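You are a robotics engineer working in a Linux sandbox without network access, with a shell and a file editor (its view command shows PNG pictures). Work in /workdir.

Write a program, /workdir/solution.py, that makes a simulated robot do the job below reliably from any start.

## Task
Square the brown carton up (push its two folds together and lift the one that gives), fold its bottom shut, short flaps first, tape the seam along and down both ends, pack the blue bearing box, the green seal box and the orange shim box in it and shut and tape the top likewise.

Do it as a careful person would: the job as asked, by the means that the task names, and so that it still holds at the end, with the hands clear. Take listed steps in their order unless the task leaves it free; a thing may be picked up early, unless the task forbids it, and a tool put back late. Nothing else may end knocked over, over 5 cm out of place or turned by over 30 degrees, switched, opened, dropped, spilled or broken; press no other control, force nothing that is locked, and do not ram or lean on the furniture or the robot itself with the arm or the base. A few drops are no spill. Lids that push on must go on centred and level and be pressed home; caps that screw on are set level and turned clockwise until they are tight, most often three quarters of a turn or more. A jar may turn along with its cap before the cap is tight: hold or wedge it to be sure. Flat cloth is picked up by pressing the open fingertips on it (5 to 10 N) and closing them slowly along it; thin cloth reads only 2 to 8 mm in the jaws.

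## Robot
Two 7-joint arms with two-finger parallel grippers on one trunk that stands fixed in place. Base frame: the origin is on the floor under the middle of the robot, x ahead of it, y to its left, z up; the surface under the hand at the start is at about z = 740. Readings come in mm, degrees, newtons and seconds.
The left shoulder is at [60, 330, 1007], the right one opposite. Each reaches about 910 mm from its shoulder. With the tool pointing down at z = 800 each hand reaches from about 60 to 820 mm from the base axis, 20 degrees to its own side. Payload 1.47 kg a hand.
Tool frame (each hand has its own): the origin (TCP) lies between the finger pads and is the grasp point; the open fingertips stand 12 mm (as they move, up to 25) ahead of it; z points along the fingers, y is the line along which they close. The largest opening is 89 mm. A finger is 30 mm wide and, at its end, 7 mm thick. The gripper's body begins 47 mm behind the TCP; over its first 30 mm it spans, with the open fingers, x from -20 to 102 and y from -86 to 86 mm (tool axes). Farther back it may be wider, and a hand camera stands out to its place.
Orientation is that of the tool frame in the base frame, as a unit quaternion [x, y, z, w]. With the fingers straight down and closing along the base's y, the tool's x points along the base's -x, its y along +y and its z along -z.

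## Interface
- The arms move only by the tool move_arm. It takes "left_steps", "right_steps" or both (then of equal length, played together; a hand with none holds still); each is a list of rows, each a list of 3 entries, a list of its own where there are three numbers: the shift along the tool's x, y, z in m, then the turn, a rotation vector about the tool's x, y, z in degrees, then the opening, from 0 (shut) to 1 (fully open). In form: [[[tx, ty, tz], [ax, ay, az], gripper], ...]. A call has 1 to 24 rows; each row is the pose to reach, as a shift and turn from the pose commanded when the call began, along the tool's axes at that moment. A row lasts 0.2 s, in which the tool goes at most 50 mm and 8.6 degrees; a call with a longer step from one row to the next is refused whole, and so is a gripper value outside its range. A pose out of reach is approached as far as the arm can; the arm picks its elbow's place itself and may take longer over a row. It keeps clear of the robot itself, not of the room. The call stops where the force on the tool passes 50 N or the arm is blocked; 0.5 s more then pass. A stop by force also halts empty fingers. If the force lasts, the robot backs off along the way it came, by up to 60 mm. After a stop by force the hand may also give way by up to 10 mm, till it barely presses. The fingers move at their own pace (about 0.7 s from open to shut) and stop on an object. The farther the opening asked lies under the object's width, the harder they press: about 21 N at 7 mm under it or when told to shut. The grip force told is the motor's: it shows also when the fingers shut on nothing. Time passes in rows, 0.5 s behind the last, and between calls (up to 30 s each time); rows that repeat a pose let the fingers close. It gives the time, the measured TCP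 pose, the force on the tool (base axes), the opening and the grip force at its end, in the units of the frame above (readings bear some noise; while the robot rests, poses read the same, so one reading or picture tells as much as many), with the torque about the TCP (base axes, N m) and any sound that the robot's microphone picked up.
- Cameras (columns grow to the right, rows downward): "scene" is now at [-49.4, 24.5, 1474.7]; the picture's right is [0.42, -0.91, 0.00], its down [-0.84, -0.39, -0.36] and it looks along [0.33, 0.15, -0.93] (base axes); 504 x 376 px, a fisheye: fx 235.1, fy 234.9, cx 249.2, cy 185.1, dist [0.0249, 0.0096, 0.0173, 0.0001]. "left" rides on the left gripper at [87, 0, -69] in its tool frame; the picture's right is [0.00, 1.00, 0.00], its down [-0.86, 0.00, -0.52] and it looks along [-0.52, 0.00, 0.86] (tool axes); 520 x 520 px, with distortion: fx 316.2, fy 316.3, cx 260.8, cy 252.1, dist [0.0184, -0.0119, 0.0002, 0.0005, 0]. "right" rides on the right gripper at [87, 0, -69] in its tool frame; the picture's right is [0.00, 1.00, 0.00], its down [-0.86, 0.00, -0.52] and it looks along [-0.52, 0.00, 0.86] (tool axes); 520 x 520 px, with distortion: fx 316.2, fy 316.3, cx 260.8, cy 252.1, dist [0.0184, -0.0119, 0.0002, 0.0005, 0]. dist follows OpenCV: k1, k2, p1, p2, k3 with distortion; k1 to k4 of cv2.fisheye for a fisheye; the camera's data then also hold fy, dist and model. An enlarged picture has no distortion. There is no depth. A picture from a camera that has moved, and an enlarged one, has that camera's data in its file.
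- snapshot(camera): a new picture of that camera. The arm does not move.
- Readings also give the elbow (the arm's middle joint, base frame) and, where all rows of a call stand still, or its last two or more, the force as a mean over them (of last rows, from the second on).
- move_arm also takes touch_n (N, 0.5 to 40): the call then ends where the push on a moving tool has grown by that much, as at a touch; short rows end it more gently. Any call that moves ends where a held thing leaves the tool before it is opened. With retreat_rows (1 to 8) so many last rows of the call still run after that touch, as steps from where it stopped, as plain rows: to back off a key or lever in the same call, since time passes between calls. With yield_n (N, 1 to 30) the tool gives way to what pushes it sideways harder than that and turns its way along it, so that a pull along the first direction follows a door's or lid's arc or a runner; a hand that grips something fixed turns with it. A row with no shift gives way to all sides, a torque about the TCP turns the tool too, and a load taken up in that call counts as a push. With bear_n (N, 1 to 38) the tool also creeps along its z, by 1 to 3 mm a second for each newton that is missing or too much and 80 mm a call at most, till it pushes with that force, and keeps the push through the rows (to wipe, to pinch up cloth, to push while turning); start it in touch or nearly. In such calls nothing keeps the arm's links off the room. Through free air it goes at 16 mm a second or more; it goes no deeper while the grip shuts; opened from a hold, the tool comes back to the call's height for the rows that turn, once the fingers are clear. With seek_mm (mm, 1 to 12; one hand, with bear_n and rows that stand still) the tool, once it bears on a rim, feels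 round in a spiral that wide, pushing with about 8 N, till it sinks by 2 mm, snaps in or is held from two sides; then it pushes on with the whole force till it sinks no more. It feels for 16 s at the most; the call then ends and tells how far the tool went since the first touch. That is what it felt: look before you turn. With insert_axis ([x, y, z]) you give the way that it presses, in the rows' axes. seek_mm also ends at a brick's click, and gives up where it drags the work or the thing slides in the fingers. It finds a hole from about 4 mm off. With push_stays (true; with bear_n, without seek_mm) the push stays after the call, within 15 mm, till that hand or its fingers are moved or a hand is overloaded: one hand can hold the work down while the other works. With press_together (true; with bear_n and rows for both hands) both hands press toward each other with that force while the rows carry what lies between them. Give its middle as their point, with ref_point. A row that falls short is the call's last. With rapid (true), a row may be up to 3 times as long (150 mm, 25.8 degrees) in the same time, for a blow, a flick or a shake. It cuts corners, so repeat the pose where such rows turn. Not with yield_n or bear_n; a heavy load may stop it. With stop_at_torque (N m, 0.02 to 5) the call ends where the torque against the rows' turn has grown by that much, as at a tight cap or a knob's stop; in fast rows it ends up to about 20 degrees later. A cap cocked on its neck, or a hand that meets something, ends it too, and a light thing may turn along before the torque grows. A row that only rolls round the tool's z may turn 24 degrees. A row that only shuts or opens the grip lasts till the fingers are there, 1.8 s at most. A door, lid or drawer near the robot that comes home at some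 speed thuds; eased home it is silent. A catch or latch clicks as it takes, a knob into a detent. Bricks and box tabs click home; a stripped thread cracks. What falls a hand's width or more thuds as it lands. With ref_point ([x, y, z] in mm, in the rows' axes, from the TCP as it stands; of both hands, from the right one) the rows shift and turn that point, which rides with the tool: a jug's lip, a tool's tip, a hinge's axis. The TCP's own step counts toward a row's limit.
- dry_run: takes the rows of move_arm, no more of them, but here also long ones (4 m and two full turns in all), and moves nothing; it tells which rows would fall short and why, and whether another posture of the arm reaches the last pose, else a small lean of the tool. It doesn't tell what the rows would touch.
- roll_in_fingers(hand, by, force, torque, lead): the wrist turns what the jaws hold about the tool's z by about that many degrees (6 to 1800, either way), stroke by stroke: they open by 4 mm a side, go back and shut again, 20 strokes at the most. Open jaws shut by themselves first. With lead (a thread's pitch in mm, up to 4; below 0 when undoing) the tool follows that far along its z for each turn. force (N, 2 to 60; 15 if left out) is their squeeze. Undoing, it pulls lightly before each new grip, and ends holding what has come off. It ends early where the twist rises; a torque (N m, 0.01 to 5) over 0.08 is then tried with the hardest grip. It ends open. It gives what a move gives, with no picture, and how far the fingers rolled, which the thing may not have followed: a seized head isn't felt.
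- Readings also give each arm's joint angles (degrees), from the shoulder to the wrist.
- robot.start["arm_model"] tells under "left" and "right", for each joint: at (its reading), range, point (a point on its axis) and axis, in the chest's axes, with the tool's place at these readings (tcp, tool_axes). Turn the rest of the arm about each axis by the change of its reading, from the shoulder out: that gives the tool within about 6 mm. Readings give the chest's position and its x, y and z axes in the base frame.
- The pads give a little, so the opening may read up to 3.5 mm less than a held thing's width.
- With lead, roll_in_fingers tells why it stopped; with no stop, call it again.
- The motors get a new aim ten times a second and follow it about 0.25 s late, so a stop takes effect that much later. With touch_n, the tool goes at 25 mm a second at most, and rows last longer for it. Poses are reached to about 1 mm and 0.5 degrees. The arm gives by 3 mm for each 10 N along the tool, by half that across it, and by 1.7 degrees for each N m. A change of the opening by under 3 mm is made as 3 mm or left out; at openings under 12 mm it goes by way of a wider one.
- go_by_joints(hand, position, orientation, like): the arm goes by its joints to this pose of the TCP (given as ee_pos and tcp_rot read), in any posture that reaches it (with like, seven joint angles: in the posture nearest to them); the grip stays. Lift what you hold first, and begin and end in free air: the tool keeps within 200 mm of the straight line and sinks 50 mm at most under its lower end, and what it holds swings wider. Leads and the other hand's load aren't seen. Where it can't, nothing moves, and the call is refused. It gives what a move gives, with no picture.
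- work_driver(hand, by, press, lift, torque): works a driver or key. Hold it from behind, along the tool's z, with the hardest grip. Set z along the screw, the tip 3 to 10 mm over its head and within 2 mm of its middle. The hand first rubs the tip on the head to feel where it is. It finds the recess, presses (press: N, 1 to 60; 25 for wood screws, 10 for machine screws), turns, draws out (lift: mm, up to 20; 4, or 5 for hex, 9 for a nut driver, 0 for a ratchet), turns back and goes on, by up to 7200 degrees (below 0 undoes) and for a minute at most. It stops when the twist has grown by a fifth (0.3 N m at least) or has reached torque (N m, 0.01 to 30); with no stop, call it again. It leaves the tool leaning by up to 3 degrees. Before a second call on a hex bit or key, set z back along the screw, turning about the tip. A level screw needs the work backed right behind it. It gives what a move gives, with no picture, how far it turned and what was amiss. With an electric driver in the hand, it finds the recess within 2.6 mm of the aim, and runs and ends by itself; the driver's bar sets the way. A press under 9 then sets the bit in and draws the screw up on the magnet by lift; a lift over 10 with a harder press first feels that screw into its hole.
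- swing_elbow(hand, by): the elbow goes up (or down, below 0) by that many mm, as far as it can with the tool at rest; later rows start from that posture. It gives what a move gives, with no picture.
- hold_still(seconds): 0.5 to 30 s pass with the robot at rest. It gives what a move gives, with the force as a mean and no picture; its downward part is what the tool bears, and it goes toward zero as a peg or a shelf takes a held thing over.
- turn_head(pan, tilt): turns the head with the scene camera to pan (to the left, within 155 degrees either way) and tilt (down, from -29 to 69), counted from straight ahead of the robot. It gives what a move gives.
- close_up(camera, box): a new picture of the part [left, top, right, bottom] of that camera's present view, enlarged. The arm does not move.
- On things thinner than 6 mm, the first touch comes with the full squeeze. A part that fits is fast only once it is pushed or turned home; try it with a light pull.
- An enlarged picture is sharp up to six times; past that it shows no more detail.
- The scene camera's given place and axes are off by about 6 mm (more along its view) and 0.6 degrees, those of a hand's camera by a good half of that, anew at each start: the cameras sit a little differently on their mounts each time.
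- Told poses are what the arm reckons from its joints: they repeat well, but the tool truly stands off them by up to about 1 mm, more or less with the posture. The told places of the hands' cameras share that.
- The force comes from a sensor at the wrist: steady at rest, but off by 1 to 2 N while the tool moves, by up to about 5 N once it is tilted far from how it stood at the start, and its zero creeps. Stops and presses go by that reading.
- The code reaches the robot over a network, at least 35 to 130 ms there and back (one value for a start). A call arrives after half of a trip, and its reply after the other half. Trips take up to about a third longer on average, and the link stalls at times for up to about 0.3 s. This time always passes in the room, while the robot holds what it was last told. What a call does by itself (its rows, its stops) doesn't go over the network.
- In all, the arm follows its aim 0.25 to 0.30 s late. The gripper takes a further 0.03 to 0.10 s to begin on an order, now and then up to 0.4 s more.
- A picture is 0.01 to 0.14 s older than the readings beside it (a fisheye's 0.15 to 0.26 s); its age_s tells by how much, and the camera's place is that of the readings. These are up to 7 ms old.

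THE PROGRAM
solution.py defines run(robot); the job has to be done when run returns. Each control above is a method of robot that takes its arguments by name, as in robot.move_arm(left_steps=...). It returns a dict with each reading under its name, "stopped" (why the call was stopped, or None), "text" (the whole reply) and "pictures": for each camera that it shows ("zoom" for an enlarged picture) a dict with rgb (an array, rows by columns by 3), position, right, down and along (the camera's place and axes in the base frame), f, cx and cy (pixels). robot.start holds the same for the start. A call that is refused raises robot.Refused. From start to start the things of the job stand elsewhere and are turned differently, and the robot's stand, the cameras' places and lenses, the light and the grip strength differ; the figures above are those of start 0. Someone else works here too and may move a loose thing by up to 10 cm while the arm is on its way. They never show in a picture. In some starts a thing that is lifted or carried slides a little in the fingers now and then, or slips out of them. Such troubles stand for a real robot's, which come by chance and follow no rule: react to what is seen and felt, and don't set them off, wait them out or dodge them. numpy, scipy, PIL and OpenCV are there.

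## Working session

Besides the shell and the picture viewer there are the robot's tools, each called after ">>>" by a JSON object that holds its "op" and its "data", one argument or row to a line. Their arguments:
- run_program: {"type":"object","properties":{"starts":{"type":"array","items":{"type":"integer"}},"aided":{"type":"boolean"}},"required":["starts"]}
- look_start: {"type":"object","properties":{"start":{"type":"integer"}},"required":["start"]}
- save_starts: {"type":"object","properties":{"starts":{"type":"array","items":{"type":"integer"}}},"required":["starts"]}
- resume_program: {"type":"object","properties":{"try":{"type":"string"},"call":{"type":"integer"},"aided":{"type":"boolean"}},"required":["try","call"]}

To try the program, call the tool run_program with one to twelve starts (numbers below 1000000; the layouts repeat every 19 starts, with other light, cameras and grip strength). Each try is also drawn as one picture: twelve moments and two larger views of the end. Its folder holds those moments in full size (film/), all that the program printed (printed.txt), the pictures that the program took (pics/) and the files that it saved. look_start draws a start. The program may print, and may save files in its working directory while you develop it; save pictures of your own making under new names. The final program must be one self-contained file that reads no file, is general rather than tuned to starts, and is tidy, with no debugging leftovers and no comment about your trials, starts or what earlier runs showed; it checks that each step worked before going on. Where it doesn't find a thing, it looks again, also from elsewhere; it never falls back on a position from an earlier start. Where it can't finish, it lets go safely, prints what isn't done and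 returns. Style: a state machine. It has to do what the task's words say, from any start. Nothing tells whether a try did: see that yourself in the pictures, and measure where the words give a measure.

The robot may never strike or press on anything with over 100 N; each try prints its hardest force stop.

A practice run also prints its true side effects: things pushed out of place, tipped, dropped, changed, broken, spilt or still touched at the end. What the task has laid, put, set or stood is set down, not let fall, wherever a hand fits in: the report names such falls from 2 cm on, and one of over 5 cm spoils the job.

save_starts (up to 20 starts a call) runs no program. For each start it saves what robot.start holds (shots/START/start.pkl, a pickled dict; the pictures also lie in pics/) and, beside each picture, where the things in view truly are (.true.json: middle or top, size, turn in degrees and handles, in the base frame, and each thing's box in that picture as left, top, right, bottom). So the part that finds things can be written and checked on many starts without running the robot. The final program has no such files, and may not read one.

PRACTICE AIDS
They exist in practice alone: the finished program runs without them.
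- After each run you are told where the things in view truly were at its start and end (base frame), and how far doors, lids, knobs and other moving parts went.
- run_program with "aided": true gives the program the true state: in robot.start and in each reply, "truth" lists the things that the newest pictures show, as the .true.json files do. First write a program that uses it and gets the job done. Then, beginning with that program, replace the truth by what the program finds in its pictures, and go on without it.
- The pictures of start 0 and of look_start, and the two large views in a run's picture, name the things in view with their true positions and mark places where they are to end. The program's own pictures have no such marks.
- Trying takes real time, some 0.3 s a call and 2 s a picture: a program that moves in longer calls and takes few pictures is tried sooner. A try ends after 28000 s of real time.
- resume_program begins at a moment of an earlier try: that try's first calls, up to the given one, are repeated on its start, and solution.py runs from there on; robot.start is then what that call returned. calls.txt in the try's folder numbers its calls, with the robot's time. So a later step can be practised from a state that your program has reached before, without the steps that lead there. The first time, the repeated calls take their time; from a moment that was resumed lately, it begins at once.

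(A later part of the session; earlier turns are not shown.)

>>> {"op": "run_program", "data": {
  "starts": [57,59,61,62,64,66,68,70,72,73],
  "aided": true
}}

```text
start 57: the program ran to its end; ended at 913 s after 438 calls; force stops 0; side effects: none; picture: runs/059_start57/film.png
truly, at the start (base frame, mm): brown carton middle [600.0, -51.0, 742.0], turned -120.0 degrees; blue bearing box middle [419.0, 307.0, 758.0], turned -114.0 degrees; brown carton inside top [564.0, -30.0, 818.0], turned -120.0 degrees; green seal box middle [444.0, 88.0, 750.0], turned 119.0 degrees; orange shim box middle [585.0, 159.0, 752.0], turned -59.0 degrees; brown carton back bottom flap middle [451.0, -137.0, 751.0], turned to 0.0 degrees (shut 90.0, open 0.0); brown carton right bottom flap middle [437.0, -170.0, 744.0], turned to -0.0 degrees (shut 90.0, open 0.0); brown carton back wall middle [526.0, -181.0, 751.0], turned to 178.0 degrees (shut 90.0, open 0.0); brown carton back top flap middle [600.0, -224.0, 751.0], turned to 0.0 degrees (shut 90.0, open 0.0); brown carton front bottom flap middle [526.0, -8.0, 742.0], turned to 0.0 degrees (shut 90.0, open 0.0); brown carton left bottom flap middle [546.0, 21.0, 748.0], turned to 0.0 degrees (shut 90.0, open 0.0); brown carton left wall middle [618.0, -20.0, 748.0], turned to 2.0 degrees (shut 90.0, open 0.0); brown carton front top flap middle [675.0, -94.0, 742.0], turned to 0.0 degrees (shut 90.0, open 0.0); brown carton left top flap middle [689.0, -61.0, 748.0], turned to 0.0 degrees (shut 90.0, open 0.0); red tape gun middle [505.0, -498.0, 769.0], turned 15.0 degrees
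truly, at the end (base frame, mm): brown carton middle [558.0, 9.0, 790.0], turned -59.0 degrees; brown carton left top flap middle [455.0, 32.0, 834.0], turned to 90.0 degrees (shut 90.0, open 0.0); brown carton left wall middle [435.0, 65.0, 790.0], turned to 89.3 degrees (shut 90.0, open 0.0); brown carton front top flap middle [525.0, -11.0, 838.0], turned to 90.3 degrees (shut 90.0, open 0.0); red tape gun middle [504.0, -497.0, 769.0], turned 15.0 degrees; brown carton back top flap middle [460.0, -52.0, 838.0], turned to 90.0 degrees (shut 90.0, open 0.0)
truly, parts that move: brown carton back bottom flap turns from 90 (shut) to 0 (open) degrees: 0 at the start, 0 to 90.4 on the way, 90 at the end; brown carton right bottom flap turns from 90 (shut) to 0 (open) degrees: -0 at the start, -0 to 148.9 on the way, 89.7 at the end; brown carton back wall turns from 90 (shut) to 0 (open) degrees: 178 at the start, 45.6 to 178 on the way, 90.7 at the end; brown carton back top flap turns from 90 (shut) to 0 (open) degrees: 0 at the start, -0.4 to 90.3 on the way, 90 at the end; brown carton front bottom flap turns from 90 (shut) to 0 (open) degrees: 0 at the start, 0 to 90.4 on the way, 90 at the end; brown carton left bottom flap turns from 90 (shut) to 0 (open) degrees: 0 at the start, 0 to 151.6 on the way, 89.7 at the end; brown carton left wall turns from 90 (shut) to 0 (open) degrees: 2 at the start, 2 to 134.4 on the way, 89.3 at the end; brown carton front top flap turns from 90 (shut) to 0 (open) degrees: 0 at the start, -0.1 to 90.3 on the way, 90.3 at the end
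pack: what the left hand held has slipped out
pack: what the left hand held has slipped out
Done: the carton is packed and taped.

start 59: the program ran to its end; ended at 962 s after 429 calls; force stops 0; side effects: sp seal was dropped, not set down; sp bearing was dropped, not set down; picture: runs/059_start59/film.png
truly, at the start (base frame, mm): brown carton middle [496.0, -37.0, 742.0], turned -109.0 degrees; blue bearing box middle [374.0, 179.0, 758.0], turned 140.0 degrees; brown carton inside top [456.0, -24.0, 818.0], turned -109.0 degrees; green seal box middle [487.0, 236.0, 750.0], turned -167.0 degrees; orange shim box middle [544.0, 140.0, 752.0], turned 170.0 degrees; brown carton back wall middle [446.0, -179.0, 751.0], turned to 178.0 degrees (shut 90.0, open 0.0); brown carton back bottom flap middle [365.0, -151.0, 751.0], turned to 0.0 degrees (shut 90.0, open 0.0); brown carton back top flap middle [528.0, -207.0, 751.0], turned to 0.0 degrees (shut 90.0, open 0.0); brown carton front bottom flap middle [414.0, -9.0, 742.0], turned to 0.0 degrees (shut 90.0, open 0.0); brown carton left wall middle [507.0, -4.0, 748.0], turned to 2.0 degrees (shut 90.0, open 0.0); brown carton left bottom flap middle [429.0, 23.0, 748.0], turned to 0.0 degrees (shut 90.0, open 0.0); brown carton front top flap middle [577.0, -66.0, 742.0], turned to 0.0 degrees (shut 90.0, open 0.0); brown carton left top flap middle [585.0, -31.0, 748.0], turned to 0.0 degrees (shut 90.0, open 0.0); carton leaflet middle [767.0, -61.0, 873.0], turned -93.0 degrees; red tape gun middle [597.0, -416.0, 769.0], turned -2.0 degrees
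truly, at the end (base frame, mm): brown carton middle [558.0, 8.0, 790.0], turned -59.0 degrees; brown carton left top flap middle [455.0, 31.0, 833.0], turned to 91.5 degrees (shut 90.0, open 0.0); brown carton left wall middle [435.0, 63.0, 790.0], turned to 89.2 degrees (shut 90.0, open 0.0); brown carton front top flap middle [526.0, -12.0, 838.0], turned to 90.3 degrees (shut 90.0, open 0.0); brown carton back top flap middle [460.0, -53.0, 838.0], turned to 90.1 degrees (shut 90.0, open 0.0); red tape gun middle [597.0, -417.0, 769.0], turned -3.0 degrees
truly, parts that move: brown carton back wall turns from 90 (shut) to 0 (open) degrees: 178 at the start, 45.3 to 178 on the way, 90.8 at the end; brown carton back bottom flap turns from 90 (shut) to 0 (open) degrees: 0 at the start, 0 to 90.4 on the way, 90 at the end; brown carton back top flap turns from 90 (shut) to 0 (open) degrees: 0 at the start, 0 to 90.3 on the way, 90.1 at the end; brown carton front bottom flap turns from 90 (shut) to 0 (open) degrees: 0 at the start, 0 to 90.4 on the way, 90 at the end; brown carton left wall turns from 90 (shut) to 0 (open) degrees: 2 at the start, 2 to 134.7 on the way, 89.2 at the end; brown carton left bottom flap turns from 90 (shut) to 0 (open) degrees: 0 at the start, 0 to 149.2 on the way, 89.7 at the end; brown carton front top flap turns from 90 (shut) to 0 (open) degrees: 0 at the start, -0.2 to 90.4 on the way, 90.3 at the end; brown carton left top flap turns from 90 (shut) to 0 (open) degrees: 0 at the start, 0 to 150.7 on the way, 91.5 at the end
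pack: what the left hand held has slipped out
pack: what the left hand held has slipped out
Done: the carton is packed and taped.

start 61: the program ran to its end; ended at 564 s after 303 calls; force stops 0; side effects: none; picture: runs/059_start61/film.png
truly, at the start (base frame, mm): brown carton middle [544.0, 38.0, 742.0], turned -91.0 degrees; blue bearing box middle [386.0, 246.0, 758.0], turned -25.0 degrees; brown carton inside top [502.0, 39.0, 818.0], turned -91.0 degrees; green seal box middle [575.0, 293.0, 750.0], turned 99.0 degrees; orange shim box middle [679.0, 225.0, 752.0], turned -179.0 degrees; brown carton back bottom flap middle [454.0, -110.0, 751.0], turned to 0.0 degrees (shut 90.0, open 0.0); brown carton back wall middle [541.0, -112.0, 751.0], turned to 178.0 degrees (shut 90.0, open 0.0); brown carton front bottom flap middle [458.0, 40.0, 742.0], turned to 0.0 degrees (shut 90.0, open 0.0); brown carton left bottom flap middle [462.0, 75.0, 748.0], turned to 0.0 degrees (shut 90.0, open 0.0); brown carton left wall middle [545.0, 73.0, 748.0], turned to 2.0 degrees (shut 90.0, open 0.0); brown carton back top flap middle [627.0, -114.0, 751.0], turned to 0.0 degrees (shut 90.0, open 0.0); brown carton front top flap middle [630.0, 36.0, 742.0], turned to 0.0 degrees (shut 90.0, open 0.0); red tape gun middle [542.0, -341.0, 769.0], turned 6.0 degrees; brown carton left top flap middle [627.0, 71.0, 748.0], turned to 0.0 degrees (shut 90.0, open 0.0)
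truly, at the end (base frame, mm): brown carton middle [572.0, -49.0, 790.0], turned -91.0 degrees; blue bearing box middle [478.0, 94.0, 758.0], turned -91.0 degrees; green seal box middle [575.0, 293.0, 750.0], turned 99.0 degrees; orange shim box middle [679.0, 225.0, 752.0], turned -179.0 degrees; brown carton left top flap middle [496.0, 63.0, 872.0], turned to 1.0 degrees (shut 90.0, open 0.0); brown carton right top flap middle [494.0, -160.0, 872.0], turned to 0.0 degrees (shut 90.0, open 0.0); brown carton left wall middle [496.0, 63.0, 790.0], turned to 89.3 degrees (shut 90.0, open 0.0); brown carton back top flap middle [419.0, -48.0, 876.0], turned to 1.0 degrees (shut 90.0, open 0.0); brown carton front top flap middle [572.0, -49.0, 876.0], turned to -0.0 degrees (shut 90.0, open 0.0); red tape gun middle [541.0, -340.0, 769.0], turned 6.0 degrees; brown carton right wall middle [494.0, -160.0, 790.0], turned to 89.3 degrees (shut 90.0, open 0.0); brown carton left bottom flap middle [496.0, 25.0, 746.0], turned to 89.9 degrees (shut 90.0, open 0.0); brown carton back wall middle [418.0, -48.0, 790.0], turned to 90.7 degrees (shut 90.0, open 0.0)
truly, parts that move: brown carton back bottom flap turns from 90 (shut) to 0 (open) degrees: 0 at the start, 0 to 90.4 on the way, 90.1 at the end; brown carton back wall turns from 90 (shut) to 0 (open) degrees: 178 at the start, 45.6 to 178 on the way, 90.7 at the end; brown carton front bottom flap turns from 90 (shut) to 0 (open) degrees: 0 at the start, 0 to 90.4 on the way, 90.2 at the end; brown carton left bottom flap turns from 90 (shut) to 0 (open) degrees: 0 at the start, 0 to 150.1 on the way, 89.9 at the end; brown carton left wall turns from 90 (shut) to 0 (open) degrees: 2 at the start, 2 to 134.4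 on the way, 89.3 at the end; brown carton back top flap turns from 90 (shut) to 0 (open) degrees: 0 at the start, 0 to 2.1 on the way, 1 at the end; brown carton front top flap turns from 90 (shut) to 0 (open) degrees: 0 at the start, -0.3 to 1 on the way, -0 at the end; brown carton left top flap turns from 90 (shut) to 0 (open) degrees: 0 at the start, 0 to 1.2 on the way, 1 at the end
pack: what the left hand held has slipped out
pack: a finger touched down beside the blue box
pack: a finger touched down beside the blue box
pack: a finger touched down beside the blue box
pack: a finger touched down beside the blue box
pack: a finger touched down beside the blue box
pack: a finger touched down beside the blue box
Not done: the job stopped at 'pack' on the carton's top; packed: nothing.

start 62: the program ran to its end; ended at 908 s after 448 calls; force stops 0; side effects: none; picture: runs/059_start62/film.png
truly, at the start (base frame, mm): brown carton middle [556.0, -81.0, 742.0], turned -66.0 degrees; blue bearing box middle [531.0, 98.0, 758.0], turned 171.0 degrees; brown carton inside top [517.0, -98.0, 818.0], turned -66.0 degrees; green seal box middle [635.0, 176.0, 750.0], turned 133.0 degrees; orange shim box middle [438.0, 214.0, 752.0], turned 21.0 degrees; brown carton left bottom flap middle [466.0, -83.0, 748.0], turned to 0.0 degrees (shut 90.0, open 0.0); brown carton front bottom flap middle [477.0, -116.0, 742.0], turned to 0.0 degrees (shut 90.0, open 0.0); brown carton left wall middle [541.0, -49.0, 748.0], turned to 2.0 degrees (shut 90.0, open 0.0); brown carton back bottom flap middle [538.0, -253.0, 751.0], turned to 0.0 degrees (shut 90.0, open 0.0); brown carton back wall middle [617.0, -218.0, 751.0], turned to 178.0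 degrees (shut 90.0, open 0.0); brown carton left top flap middle [617.0, -15.0, 748.0], turned to 0.0 degrees (shut 90.0, open 0.0); brown carton front top flap middle [635.0, -46.0, 742.0], turned to 0.0 degrees (shut 90.0, open 0.0); brown carton back top flap middle [696.0, -182.0, 751.0], turned to 0.0 degrees (shut 90.0, open 0.0); red tape gun middle [620.0, -419.0, 769.0], turned -11.0 degrees
truly, at the end (base frame, mm): brown carton middle [559.0, 8.0, 790.0], turned -59.0 degrees; blue bearing box middle [514.0, -21.0, 763.0], turned 63.0 degrees; green seal box middle [446.0, 9.0, 757.0], turned -19.0 degrees; orange shim box middle [501.0, -97.0, 759.0], turned 77.0 degrees; brown carton left top flap middle [456.0, 32.0, 833.0], turned to 91.4 degrees (shut 90.0, open 0.0); brown carton left wall middle [436.0, 65.0, 790.0], turned to 89.1 degrees (shut 90.0, open 0.0); brown carton front top flap middle [526.0, -11.0, 838.0], turned to 90.3 degrees (shut 90.0, open 0.0); brown carton back top flap middle [460.0, -52.0, 838.0], turned to 90.1 degrees (shut 90.0, open 0.0); brown carton left bottom flap middle [456.0, 32.0, 745.0], turned to 89.7 degrees (shut 90.0, open 0.0); red tape gun middle [621.0, -418.0, 769.0], turned -11.0 degrees
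truly, parts that move: brown carton left bottom flap turns from 90 (shut) to 0 (open) degrees: 0 at the start, 0 to 150.9 on the way, 89.7 at the end; brown carton front bottom flap turns from 90 (shut) to 0 (open) degrees: 0 at the start, 0 to 90.4 on the way, 90 at the end; brown carton left wall turns from 90 (shut) to 0 (open) degrees: 2 at the start, 2 to 134.2 on the way, 89.1 at the end; brown carton back bottom flap turns from 90 (shut) to 0 (open) degrees: 0 at the start, 0 to 90.4 on the way, 90 at the end; brown carton back wall turns from 90 (shut) to 0 (open) degrees: 178 at the start, 45.8 to 178 on the way, 90.9 at the end; brown carton left top flap turns from 90 (shut) to 0 (open) degrees: 0 at the start, -0.1 to 150.7 on the way, 91.4 at the end; brown carton front top flap turns from 90 (shut) to 0 (open) degrees: 0 at the start, -0.1 to 90.4 on the way, 90.3 at the end; brown carton back top flap turns from 90 (shut) to 0 (open) degrees: 0 at the start, 0 to 90.3 on the way, 90.1 at the end
clear: the fingers did not close on the blue box
pack: what the left hand held has slipped out
pack: what the left hand held has slipped out
Done: the carton is packed and taped.

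start 64: the program ran to its end; ended at 853 s after 421 calls; force stops 0; side effects: none; picture: runs/059_start64/film.png
truly, at the start (base frame, mm): brown carton middle [505.0, -75.0, 742.0], turned -80.0 degrees; blue bearing box middle [554.0, 125.0, 758.0], turned 9.0 degrees; brown carton inside top [463.0, -83.0, 818.0], turned -80.0 degrees; green seal box middle [646.0, 228.0, 750.0], turned 81.0 degrees; orange shim box middle [693.0, 128.0, 752.0], turned 15.0 degrees; brown carton back bottom flap middle [447.0, -239.0, 751.0], turned to 0.0 degrees (shut 90.0, open 0.0); brown carton front bottom flap middle [420.0, -91.0, 742.0], turned to 0.0 degrees (shut 90.0, open 0.0); brown carton left bottom flap middle [417.0, -56.0, 748.0], turned to 0.0 degrees (shut 90.0, open 0.0); brown carton back wall middle [532.0, -223.0, 751.0], turned to 178.0 degrees (shut 90.0, open 0.0); brown carton left wall middle [498.0, -41.0, 748.0], turned to 2.0 degrees (shut 90.0, open 0.0); brown carton back top flap middle [617.0, -207.0, 751.0], turned to 0.0 degrees (shut 90.0, open 0.0); brown carton front top flap middle [589.0, -60.0, 742.0], turned to 0.0 degrees (shut 90.0, open 0.0); brown carton left top flap middle [579.0, -26.0, 748.0], turned to 0.0 degrees (shut 90.0, open 0.0); red tape gun middle [591.0, -488.0, 769.0], turned 9.0 degrees
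truly, at the end (base frame, mm): brown carton middle [559.0, 8.0, 790.0], turned -59.0 degrees; blue bearing box middle [517.0, -21.0, 763.0], turned -110.0 degrees; green seal box middle [449.0, 7.0, 757.0], turned -20.0 degrees; orange shim box middle [501.0, -98.0, 759.0], turned 77.0 degrees; brown carton left top flap middle [455.0, 31.0, 834.0], turned to 90.5 degrees (shut 90.0, open 0.0); brown carton left wall middle [436.0, 64.0, 790.0], turned to 89.5 degrees (shut 90.0, open 0.0); brown carton front top flap middle [526.0, -12.0, 838.0], turned to 90.3 degrees (shut 90.0, open 0.0); brown carton back top flap middle [460.0, -52.0, 838.0], turned to 90.1 degrees (shut 90.0, open 0.0); red tape gun middle [592.0, -488.0, 769.0], turned 9.0 degrees; brown carton left bottom flap middle [455.0, 31.0, 745.0], turned to 89.7 degrees (shut 90.0, open 0.0); brown carton right top flap middle [531.0, -95.0, 834.0], turned to 90.1 degrees (shut 90.0, open 0.0)
truly, parts that move: brown carton back bottom flap turns from 90 (shut) to 0 (open) degrees: 0 at the start, 0 to 90.4 on the way, 90 at the end; brown carton front bottom flap turns from 90 (shut) to 0 (open) degrees: 0 at the start, 0 to 90.4 on the way, 90 at the end; brown carton left bottom flap turns from 90 (shut) to 0 (open) degrees: 0 at the start, 0 to 148.9 on the way, 89.7 at the end; brown carton back wall turns from 90 (shut) to 0 (open) degrees: 178 at the start, 45.3 to 178 on the way, 90.5 at the end; brown carton left wall turns from 90 (shut) to 0 (open) degrees: 2 at the start, 2 to 134.7 on the way, 89.5 at the end; brown carton back top flap turns from 90 (shut) to 0 (open) degrees: 0 at the start, -1.3 to 90.3 on the way, 90.1 at the end; brown carton front top flap turns from 90 (shut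) to 0 (open) degrees: 0 at the start, 0 to 90.3 on the way, 90.3 at the end; brown carton left top flap turns from 90 (shut) to 0 (open) degrees: 0 at the start, 0 to 149.3 on the way, 90.5 at the end
pack: what the left hand held has slipped out
pack: what the left hand held has slipped out
Done: the carton is packed and taped.

start 66: the program ran to its end; ended at 874 s after 420 calls; force stops 0; side effects: none; picture: runs/059_start66/film.png
truly, at the start (base frame, mm): brown carton middle [456.0, -63.0, 742.0], turned -10.0 degrees; blue bearing box middle [387.0, 248.0, 758.0], turned -105.0 degrees; brown carton inside top [449.0, -104.0, 818.0], turned -10.0 degrees; green seal box middle [553.0, 281.0, 750.0], turned 39.0 degrees; orange shim box middle [668.0, 219.0, 752.0], turned 30.0 degrees; brown carton left bottom flap middle [407.0, -138.0, 748.0], turned to 0.0 degrees (shut 90.0, open 0.0); brown carton front bottom flap middle [441.0, -148.0, 742.0], turned to 0.0 degrees (shut 90.0, open 0.0); brown carton left wall middle [421.0, -57.0, 748.0], turned to 2.0 degrees (shut 90.0, open 0.0); brown carton back bottom flap middle [589.0, -173.0, 751.0], turned to 0.0 degrees (shut 90.0, open 0.0); brown carton back wall middle [604.0, -88.0, 751.0], turned to 178.0 degrees (shut 90.0, open 0.0); brown carton left top flap middle [435.0, 24.0, 748.0], turned to 0.0 degrees (shut 90.0, open 0.0); brown carton front top flap middle [470.0, 22.0, 742.0], turned to 0.0 degrees (shut 90.0, open 0.0); brown carton back top flap middle [618.0, -3.0, 751.0], turned to 0.0 degrees (shut 90.0, open 0.0); red tape gun middle [571.0, -485.0, 769.0], turned -1.0 degrees
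truly, at the end (base frame, mm): brown carton middle [559.0, 8.0, 790.0], turned -59.0 degrees; brown carton left top flap middle [455.0, 31.0, 833.0], turned to 91.4 degrees (shut 90.0, open 0.0); brown carton left wall middle [435.0, 64.0, 790.0], turned to 89.9 degrees (shut 90.0, open 0.0); brown carton front top flap middle [526.0, -12.0, 838.0], turned to 90.3 degrees (shut 90.0, open 0.0); brown carton back top flap middle [460.0, -52.0, 838.0], turned to 90.1 degrees (shut 90.0, open 0.0); red tape gun middle [572.0, -485.0, 769.0], turned -1.0 degrees
truly, parts that move: brown carton left bottom flap turns from 90 (shut) to 0 (open) degrees: 0 at the start, 0 to 152.6 on the way, 89.7 at the end; brown carton front bottom flap turns from 90 (shut) to 0 (open) degrees: 0 at the start, 0 to 90.4 on the way, 90 at the end; brown carton left wall turns from 90 (shut) to 0 (open) degrees: 2 at the start, 2 to 134.3 on the way, 89.9 at the end; brown carton back bottom flap turns from 90 (shut) to 0 (open) degrees: 0 at the start, 0 to 90.4 on the way, 90 at the end; brown carton back wall turns from 90 (shut) to 0 (open) degrees: 178 at the start, 45.7 to 178 on the way, 90.1 at the end; brown carton left top flap turns from 90 (shut) to 0 (open) degrees: 0 at the start, 0 to 150.6 on the way, 91.4 at the end; brown carton front top flap turns from 90 (shut) to 0 (open) degrees: 0 at the start, -0.8 to 90.4 on the way, 90.3 at the end; brown carton back top flap turns from 90 (shut) to 0 (open) degrees: 0 at the start, 0 to 90.3 on the way, 90.1 at the end
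pack: what the left hand held has slipped out
pack: what the left hand held has slipped out
Done: the carton is packed and taped.

start 68: the program ran to its end; ended at 1010 s after 506 calls; force stops 0; side effects: none; picture: runs/059_start68/film.png
truly, at the start (base frame, mm): brown carton middle [541.0, -38.0, 742.0], turned -111.0 degrees; blue bearing box middle [706.0, 132.0, 758.0], turned -129.0 degrees; brown carton inside top [501.0, -23.0, 818.0], turned -111.0 degrees; green seal box middle [577.0, 288.0, 750.0], turned -122.0 degrees; orange shim box middle [529.0, 139.0, 752.0], turned 140.0 degrees; brown carton back bottom flap middle [406.0, -147.0, 751.0], turned to 0.0 degrees (shut 90.0, open 0.0); brown carton back wall middle [487.0, -178.0, 751.0], turned to 178.0 degrees (shut 90.0, open 0.0); brown carton front bottom flap middle [460.0, -7.0, 742.0], turned to 0.0 degrees (shut 90.0, open 0.0); brown carton back top flap middle [568.0, -208.0, 751.0], turned to 0.0 degrees (shut 90.0, open 0.0); brown carton left bottom flap middle [476.0, 25.0, 748.0], turned to 0.0 degrees (shut 90.0, open 0.0); brown carton left wall middle [553.0, -5.0, 748.0], turned to 2.0 degrees (shut 90.0, open 0.0); brown carton front top flap middle [621.0, -68.0, 742.0], turned to 0.0 degrees (shut 90.0, open 0.0); brown carton left top flap middle [630.0, -34.0, 748.0], turned to 0.0 degrees (shut 90.0, open 0.0)
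truly, at the end (base frame, mm): brown carton middle [559.0, 8.0, 790.0], turned -59.0 degrees; brown carton left top flap middle [456.0, 31.0, 833.0], turned to 91.4 degrees (shut 90.0, open 0.0); brown carton left wall middle [436.0, 64.0, 790.0], turned to 88.9 degrees (shut 90.0, open 0.0); brown carton front top flap middle [526.0, -12.0, 838.0], turned to 90.3 degrees (shut 90.0, open 0.0); brown carton back top flap middle [461.0, -53.0, 838.0], turned to 90.1 degrees (shut 90.0, open 0.0); brown carton right top flap middle [530.0, -96.0, 834.0], turned to 90.1 degrees (shut 90.0, open 0.0)
truly, parts that move: brown carton back bottom flap turns from 90 (shut) to 0 (open) degrees: 0 at the start, 0 to 90.5 on the way, 90 at the end; brown carton back wall turns from 90 (shut) to 0 (open) degrees: 178 at the start, 45 to 178 on the way, 91.1 at the end; brown carton front bottom flap turns from 90 (shut) to 0 (open) degrees: 0 at the start, 0 to 90.4 on the way, 90 at the end; brown carton back top flap turns from 90 (shut) to 0 (open) degrees: 0 at the start, 0 to 90.3 on the way, 90.1 at the end; brown carton left bottom flap turns from 90 (shut) to 0 (open) degrees: 0 at the start, 0 to 153 on the way, 89.7 at the end; brown carton left wall turns from 90 (shut) to 0 (open) degrees: 2 at the start, 2 to 135 on the way, 88.9 at the end; brown carton front top flap turns from 90 (shut) to 0 (open) degrees: 0 at the start, -0.1 to 90.4 on the way, 90.3 at the end; brown carton left top flap turns from 90 (shut) to 0 (open) degrees: 0 at the start, 0 to 150.7 on the way, 91.4 at the end
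tape: the tape does not take hold
pack: what the left hand held has slipped out
pack: what the left hand held has slipped out
pack: the fingers did not close on the green box
Done: the carton is packed and taped.

start 70: the program ran to its end; ended at 2030 s after 635 calls; force stops 0; side effects: none; picture: runs/059_start70/film.png
truly, at the start (base frame, mm): blue bearing box middle [626.0, 182.0, 758.0], turned 3.0 degrees; brown carton inside top [331.0, -57.0, 818.0], turned -67.0 degrees; green seal box middle [427.0, 187.0, 750.0], turned -26.0 degrees; orange shim box middle [548.0, 94.0, 752.0], turned 20.0 degrees; brown carton back wall middle [429.0, -178.0, 751.0], turned to 178.0 degrees (shut 90.0, open 0.0); brown carton back top flap middle [509.0, -143.0, 751.0], turned to 0.0 degrees (shut 90.0, open 0.0); brown carton back bottom flap middle [350.0, -212.0, 751.0], turned to 0.0 degrees (shut 90.0, open 0.0); brown carton front top flap middle [449.0, -6.0, 742.0], turned to 0.0 degrees (shut 90.0, open 0.0); brown carton left wall middle [356.0, -8.0, 748.0], turned to 2.0 degrees (shut 90.0, open 0.0); brown carton front bottom flap middle [291.0, -74.0, 742.0], turned to 0.0 degrees (shut 90.0, open 0.0); brown carton left top flap middle [432.0, 25.0, 748.0], turned to 0.0 degrees (shut 90.0, open 0.0); brown carton left bottom flap middle [280.0, -41.0, 748.0], turned to 0.0 degrees (shut 90.0, open 0.0); red tape gun middle [440.0, -404.0, 769.0], turned 5.0 degrees
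truly, at the end (base frame, mm): brown carton middle [558.0, -20.0, 790.0], turned -88.0 degrees; blue bearing box middle [511.0, -25.0, 763.0], turned -139.0 degrees; brown carton left top flap middle [480.0, 52.0, 842.0], turned to 78.3 degrees (shut 90.0, open 0.0); brown carton left wall middle [478.0, 89.0, 790.0], turned to 89.4 degrees (shut 90.0, open 0.0); brown carton back top flap middle [409.0, -25.0, 876.0], turned to 5.7 degrees (shut 90.0, open 0.0); brown carton front top flap middle [558.0, -20.0, 876.0], turned to 1.3 degrees (shut 90.0, open 0.0); red tape gun middle [440.0, -404.0, 769.0], turned 5.0 degrees; brown carton back wall middle [405.0, -25.0, 790.0], turned to 90.6 degrees (shut 90.0, open 0.0); brown carton right top flap middle [483.0, -96.0, 836.0], turned to 87.3 degrees (shut 90.0, open 0.0)
truly, parts that move: brown carton back wall turns from 90 (shut) to 0 (open) degrees: 178 at the start, 45.6 to 178 on the way, 90.6 at the end; brown carton back top flap turns from 90 (shut) to 0 (open) degrees: 0 at the start, 0 to 16.4 on the way, 5.7 at the end; brown carton back bottom flap turns from 90 (shut) to 0 (open) degrees: 0 at the start, 0 to 90.4 on the way, 90 at the end; brown carton front top flap turns from 90 (shut) to 0 (open) degrees: 0 at the start, -1 to 11.1 on the way, 1.3 at the end; brown carton left wall turns from 90 (shut) to 0 (open) degrees: 2 at the start, 2 to 134.4 on the way, 89.4 at the end; brown carton front bottom flap turns from 90 (shut) to 0 (open) degrees: 0 at the start, 0 to 90.4 on the way, 90 at the end; brown carton left top flap turns from 90 (shut) to 0 (open) degrees: 0 at the start, 0 to 129.6 on the way, 78.3 at the end; brown carton left bottom flap turns from 90 (shut) to 0 (open) degrees: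 0 at the start, 0 to 150.8 on the way, 89.7 at the end
pack: what the left hand held has slipped out
pack: what the left hand held has slipped out
Not done: the job stopped at 'fold_long' on the carton's top; packed: blue, green, orange.

start 72: the program ran to its end; ended at 945 s after 448 calls; force stops 0; side effects: none; picture: runs/059_start72/film.png
truly, at the start (base frame, mm): blue bearing box middle [345.0, 159.0, 758.0], turned -159.0 degrees; brown carton inside top [341.0, -61.0, 818.0], turned -58.0 degrees; green seal box middle [335.0, 287.0, 750.0], turned -83.0 degrees; orange shim box middle [518.0, 276.0, 752.0], turned -87.0 degrees; brown carton back wall middle [456.0, -166.0, 751.0], turned to 178.0 degrees (shut 90.0, open 0.0); brown carton back top flap middle [530.0, -121.0, 751.0], turned to 0.0 degrees (shut 90.0, open 0.0); brown carton back bottom flap middle [383.0, -212.0, 751.0], turned to 0.0 degrees (shut 90.0, open 0.0); brown carton front top flap middle [450.0, 6.0, 742.0], turned to 0.0 degrees (shut 90.0, open 0.0); brown carton left wall middle [358.0, -9.0, 748.0], turned to 2.0 degrees (shut 90.0, open 0.0); brown carton left top flap middle [428.0, 34.0, 748.0], turned to 0.0 degrees (shut 90.0, open 0.0); brown carton front bottom flap middle [304.0, -85.0, 742.0], turned to 0.0 degrees (shut 90.0, open 0.0); brown carton left bottom flap middle [289.0, -53.0, 748.0], turned to 0.0 degrees (shut 90.0, open 0.0); carton leaflet middle [725.0, -113.0, 873.0], turned -90.0 degrees; red tape gun middle [446.0, -420.0, 769.0], turned 8.0 degrees
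truly, at the end (base frame, mm): brown carton middle [540.0, 8.0, 790.0], turned -60.0 degrees; blue bearing box middle [497.0, -20.0, 765.0], turned 69.0 degrees; green seal box middle [428.0, 7.0, 757.0], turned 160.0 degrees; orange shim box middle [480.0, -97.0, 759.0], turned -104.0 degrees; brown carton left top flap middle [437.0, 32.0, 833.0], turned to 91.4 degrees (shut 90.0, open 0.0); brown carton left wall middle [417.0, 64.0, 790.0], turned to 89.0 degrees (shut 90.0, open 0.0); red tape gun middle [445.0, -421.0, 769.0], turned 8.0 degrees; brown carton front top flap middle [507.0, -11.0, 838.0], turned to 90.3 degrees (shut 90.0, open 0.0); brown carton back top flap middle [441.0, -53.0, 838.0], turned to 90.1 degrees (shut 90.0, open 0.0); brown carton left bottom flap middle [437.0, 32.0, 745.0], turned to 89.7 degrees (shut 90.0, open 0.0); brown carton right top flap middle [511.0, -96.0, 834.0], turned to 90.4 degrees (shut 90.0, open 0.0)
truly, parts that move: brown carton back wall turns from 90 (shut) to 0 (open) degrees: 178 at the start, 45.3 to 178 on the way, 91 at the end; brown carton back top flap turns from 90 (shut) to 0 (open) degrees: 0 at the start, -0.1 to 90.3 on the way, 90.1 at the end; brown carton back bottom flap turns from 90 (shut) to 0 (open) degrees: 0 at the start, 0 to 90.4 on the way, 90 at the end; brown carton front top flap turns from 90 (shut) to 0 (open) degrees: 0 at the start, 0 to 90.4 on the way, 90.3 at the end; brown carton left wall turns from 90 (shut) to 0 (open) degrees: 2 at the start, 2 to 134.7 on the way, 89 at the end; brown carton left top flap turns from 90 (shut) to 0 (open) degrees: 0 at the start, 0 to 150.6 on the way, 91.4 at the end; brown carton front bottom flap turns from 90 (shut) to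 0 (open) degrees: 0 at the start, 0 to 90.4 on the way, 90 at the end; brown carton left bottom flap turns from 90 (shut) to 0 (open) degrees: 0 at the start, 0 to 149.9 on the way, 89.7 at the end
pack: what the left hand held has slipped out
pack: what the left hand held has slipped out
Done: the carton is packed and taped.

start 73: the program ran to its end; ended at 832 s after 409 calls; force stops 0; side effects: none; picture: runs/059_start73/film.png
truly, at the start (base frame, mm): brown carton middle [569.0, -44.0, 742.0], turned -105.0 degrees; blue bearing box middle [480.0, 201.0, 758.0], turned -86.0 degrees; brown carton inside top [528.0, -33.0, 818.0], turned -105.0 degrees; green seal box middle [657.0, 290.0, 750.0], turned 38.0 degrees; orange shim box middle [753.0, 139.0, 752.0], turned -90.0 degrees; brown carton back bottom flap middle [447.0, -166.0, 751.0], turned to 0.0 degrees (shut 90.0, open 0.0); brown carton back wall middle [530.0, -188.0, 751.0], turned to 178.0 degrees (shut 90.0, open 0.0); brown carton front bottom flap middle [486.0, -21.0, 742.0], turned to 0.0 degrees (shut 90.0, open 0.0); brown carton back top flap middle [614.0, -211.0, 751.0], turned to 0.0 degrees (shut 90.0, open 0.0); brown carton left bottom flap middle [499.0, 12.0, 748.0], turned to 0.0 degrees (shut 90.0, open 0.0); brown carton left wall middle [578.0, -10.0, 748.0], turned to 2.0 degrees (shut 90.0, open 0.0); brown carton front top flap middle [652.0, -66.0, 742.0], turned to 0.0 degrees (shut 90.0, open 0.0); red tape gun middle [571.0, -428.0, 769.0], turned 35.0 degrees; brown carton left top flap middle [658.0, -31.0, 748.0], turned to 0.0 degrees (shut 90.0, open 0.0)
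truly, at the end (base frame, mm): brown carton middle [559.0, 8.0, 790.0], turned -59.0 degrees; blue bearing box middle [518.0, -21.0, 763.0], turned 162.0 degrees; green seal box middle [445.0, 5.0, 757.0], turned -19.0 degrees; orange shim box middle [499.0, -97.0, 759.0], turned -104.0 degrees; brown carton left top flap middle [456.0, 31.0, 833.0], turned to 91.4 degrees (shut 90.0, open 0.0); brown carton left wall middle [436.0, 64.0, 790.0], turned to 89.5 degrees (shut 90.0, open 0.0); brown carton front top flap middle [526.0, -12.0, 838.0], turned to 90.3 degrees (shut 90.0, open 0.0); red tape gun middle [571.0, -427.0, 769.0], turned 35.0 degrees; brown carton back top flap middle [461.0, -53.0, 838.0], turned to 90.1 degrees (shut 90.0, open 0.0); brown carton left bottom flap middle [456.0, 31.0, 745.0], turned to 89.7 degrees (shut 90.0, open 0.0)
truly, parts that move: brown carton back bottom flap turns from 90 (shut) to 0 (open) degrees: 0 at the start, 0 to 90.3 on the way, 90 at the end; brown carton back wall turns from 90 (shut) to 0 (open) degrees: 178 at the start, 45 to 178 on the way, 90.5 at the end; brown carton front bottom flap turns from 90 (shut) to 0 (open) degrees: 0 at the start, 0 to 90.3 on the way, 90 at the end; brown carton back top flap turns from 90 (shut) to 0 (open) degrees: 0 at the start, 0 to 90.3 on the way, 90.1 at the end; brown carton left bottom flap turns from 90 (shut) to 0 (open) degrees: 0 at the start, 0 to 148.4 on the way, 89.7 at the end; brown carton left wall turns from 90 (shut) to 0 (open) degrees: 2 at the start, 2 to 135 on the way, 89.5 at the end; brown carton front top flap turns from 90 (shut) to 0 (open) degrees: 0 at the start, -0.3 to 90.4 on the way, 90.3 at the end; brown carton left top flap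 turns from 90 (shut) to 0 (open) degrees: 0 at the start, 0 to 150.6 on the way, 91.4 at the end
pack: what the left hand held has slipped out
pack: what the left hand held has slipped out
Done: the carton is packed and taped.
```

```bash
cd /workdir && ls src dev && wc -l src/* && grep -E "TROUBLE|STATE|INJECT" runs/059_start70/log.txt | tail -40
```

```text
dev:
build.py
cam.py
e1.py
e2.py
e3.py
ed.py
fake.py
film.py
fl.py
gun.py
gun2.py
kin.py
last.sh
lay.py
lg.py
lib0.py
lib1.py
mk.sh
model.py
off.py
p0.py
p1.py
p2.py
pic.py
sq.py
st.py
sv.py
t.py
t10.py
t11.py
t12.py
t13.py
t2.py
t3.py
t4.py
t5.py
t6.py
t7.py
t8.py
t9.py
tile.py
tp.py
wrap.py
x_drops.py
x_flip.py
x_slip.py
z_survey.py

src:
a_base.py
b_view.py
c_sight.py
d_poses.py
e_job.py
  398 src/a_base.py
  131 src/b_view.py
  219 src/c_sight.py
  276 src/d_poses.py
  755 src/e_job.py
 1779 total
76 STATE square bottom 114.3
89 STATE stand bottom 149.6
101 STATE fold_short bottom 174.7
112 STATE fold_long bottom 219.1
122 STATE turn_to_gun bottom 249.0
135 STATE turn_to_gun bottom 272.4
139 STATE hold_flaps bottom 275.2
142 STATE lift_gun bottom 284.7
154 STATE tape bottom 306.9
191 STATE lay_gun_down bottom 387.9
203 STATE check_tape bottom 412.5
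206 STATE turn_upright bottom 415.2
219 STATE turn_upright bottom 438.2
229 STATE set_on_bottom top 462.4
242 STATE pack top 486.6
257 INJECT left pack
259 TROUBLE what the left hand held has slipped out
261 STATE pack top 523.8
296 STATE pack top 583.2
309 INJECT left pack
311 TROUBLE what the left hand held has slipped out
312 STATE pack top 614.7
335 STATE fold_short top 642.9
345 STATE fold_long top 687.0
366 STATE fold_long top 769.9
385 STATE fold_long top 846.3
404 STATE fold_long top 922.6
423 STATE fold_long top 999.7
442 STATE fold_long top 1088.1
461 STATE fold_long top 1186.8
480 STATE fold_long top 1287.6
499 STATE fold_long top 1388.1
519 STATE fold_long top 1489.4
538 STATE fold_long top 1590.7
557 STATE fold_long top 1692.6
576 STATE fold_long top 1792.4
596 STATE fold_long top 1894.7
618 STATE return_gun top 1998.5
630 STATE return_gun top 2024.8
633 STATE hands_clear top 2027.0
```

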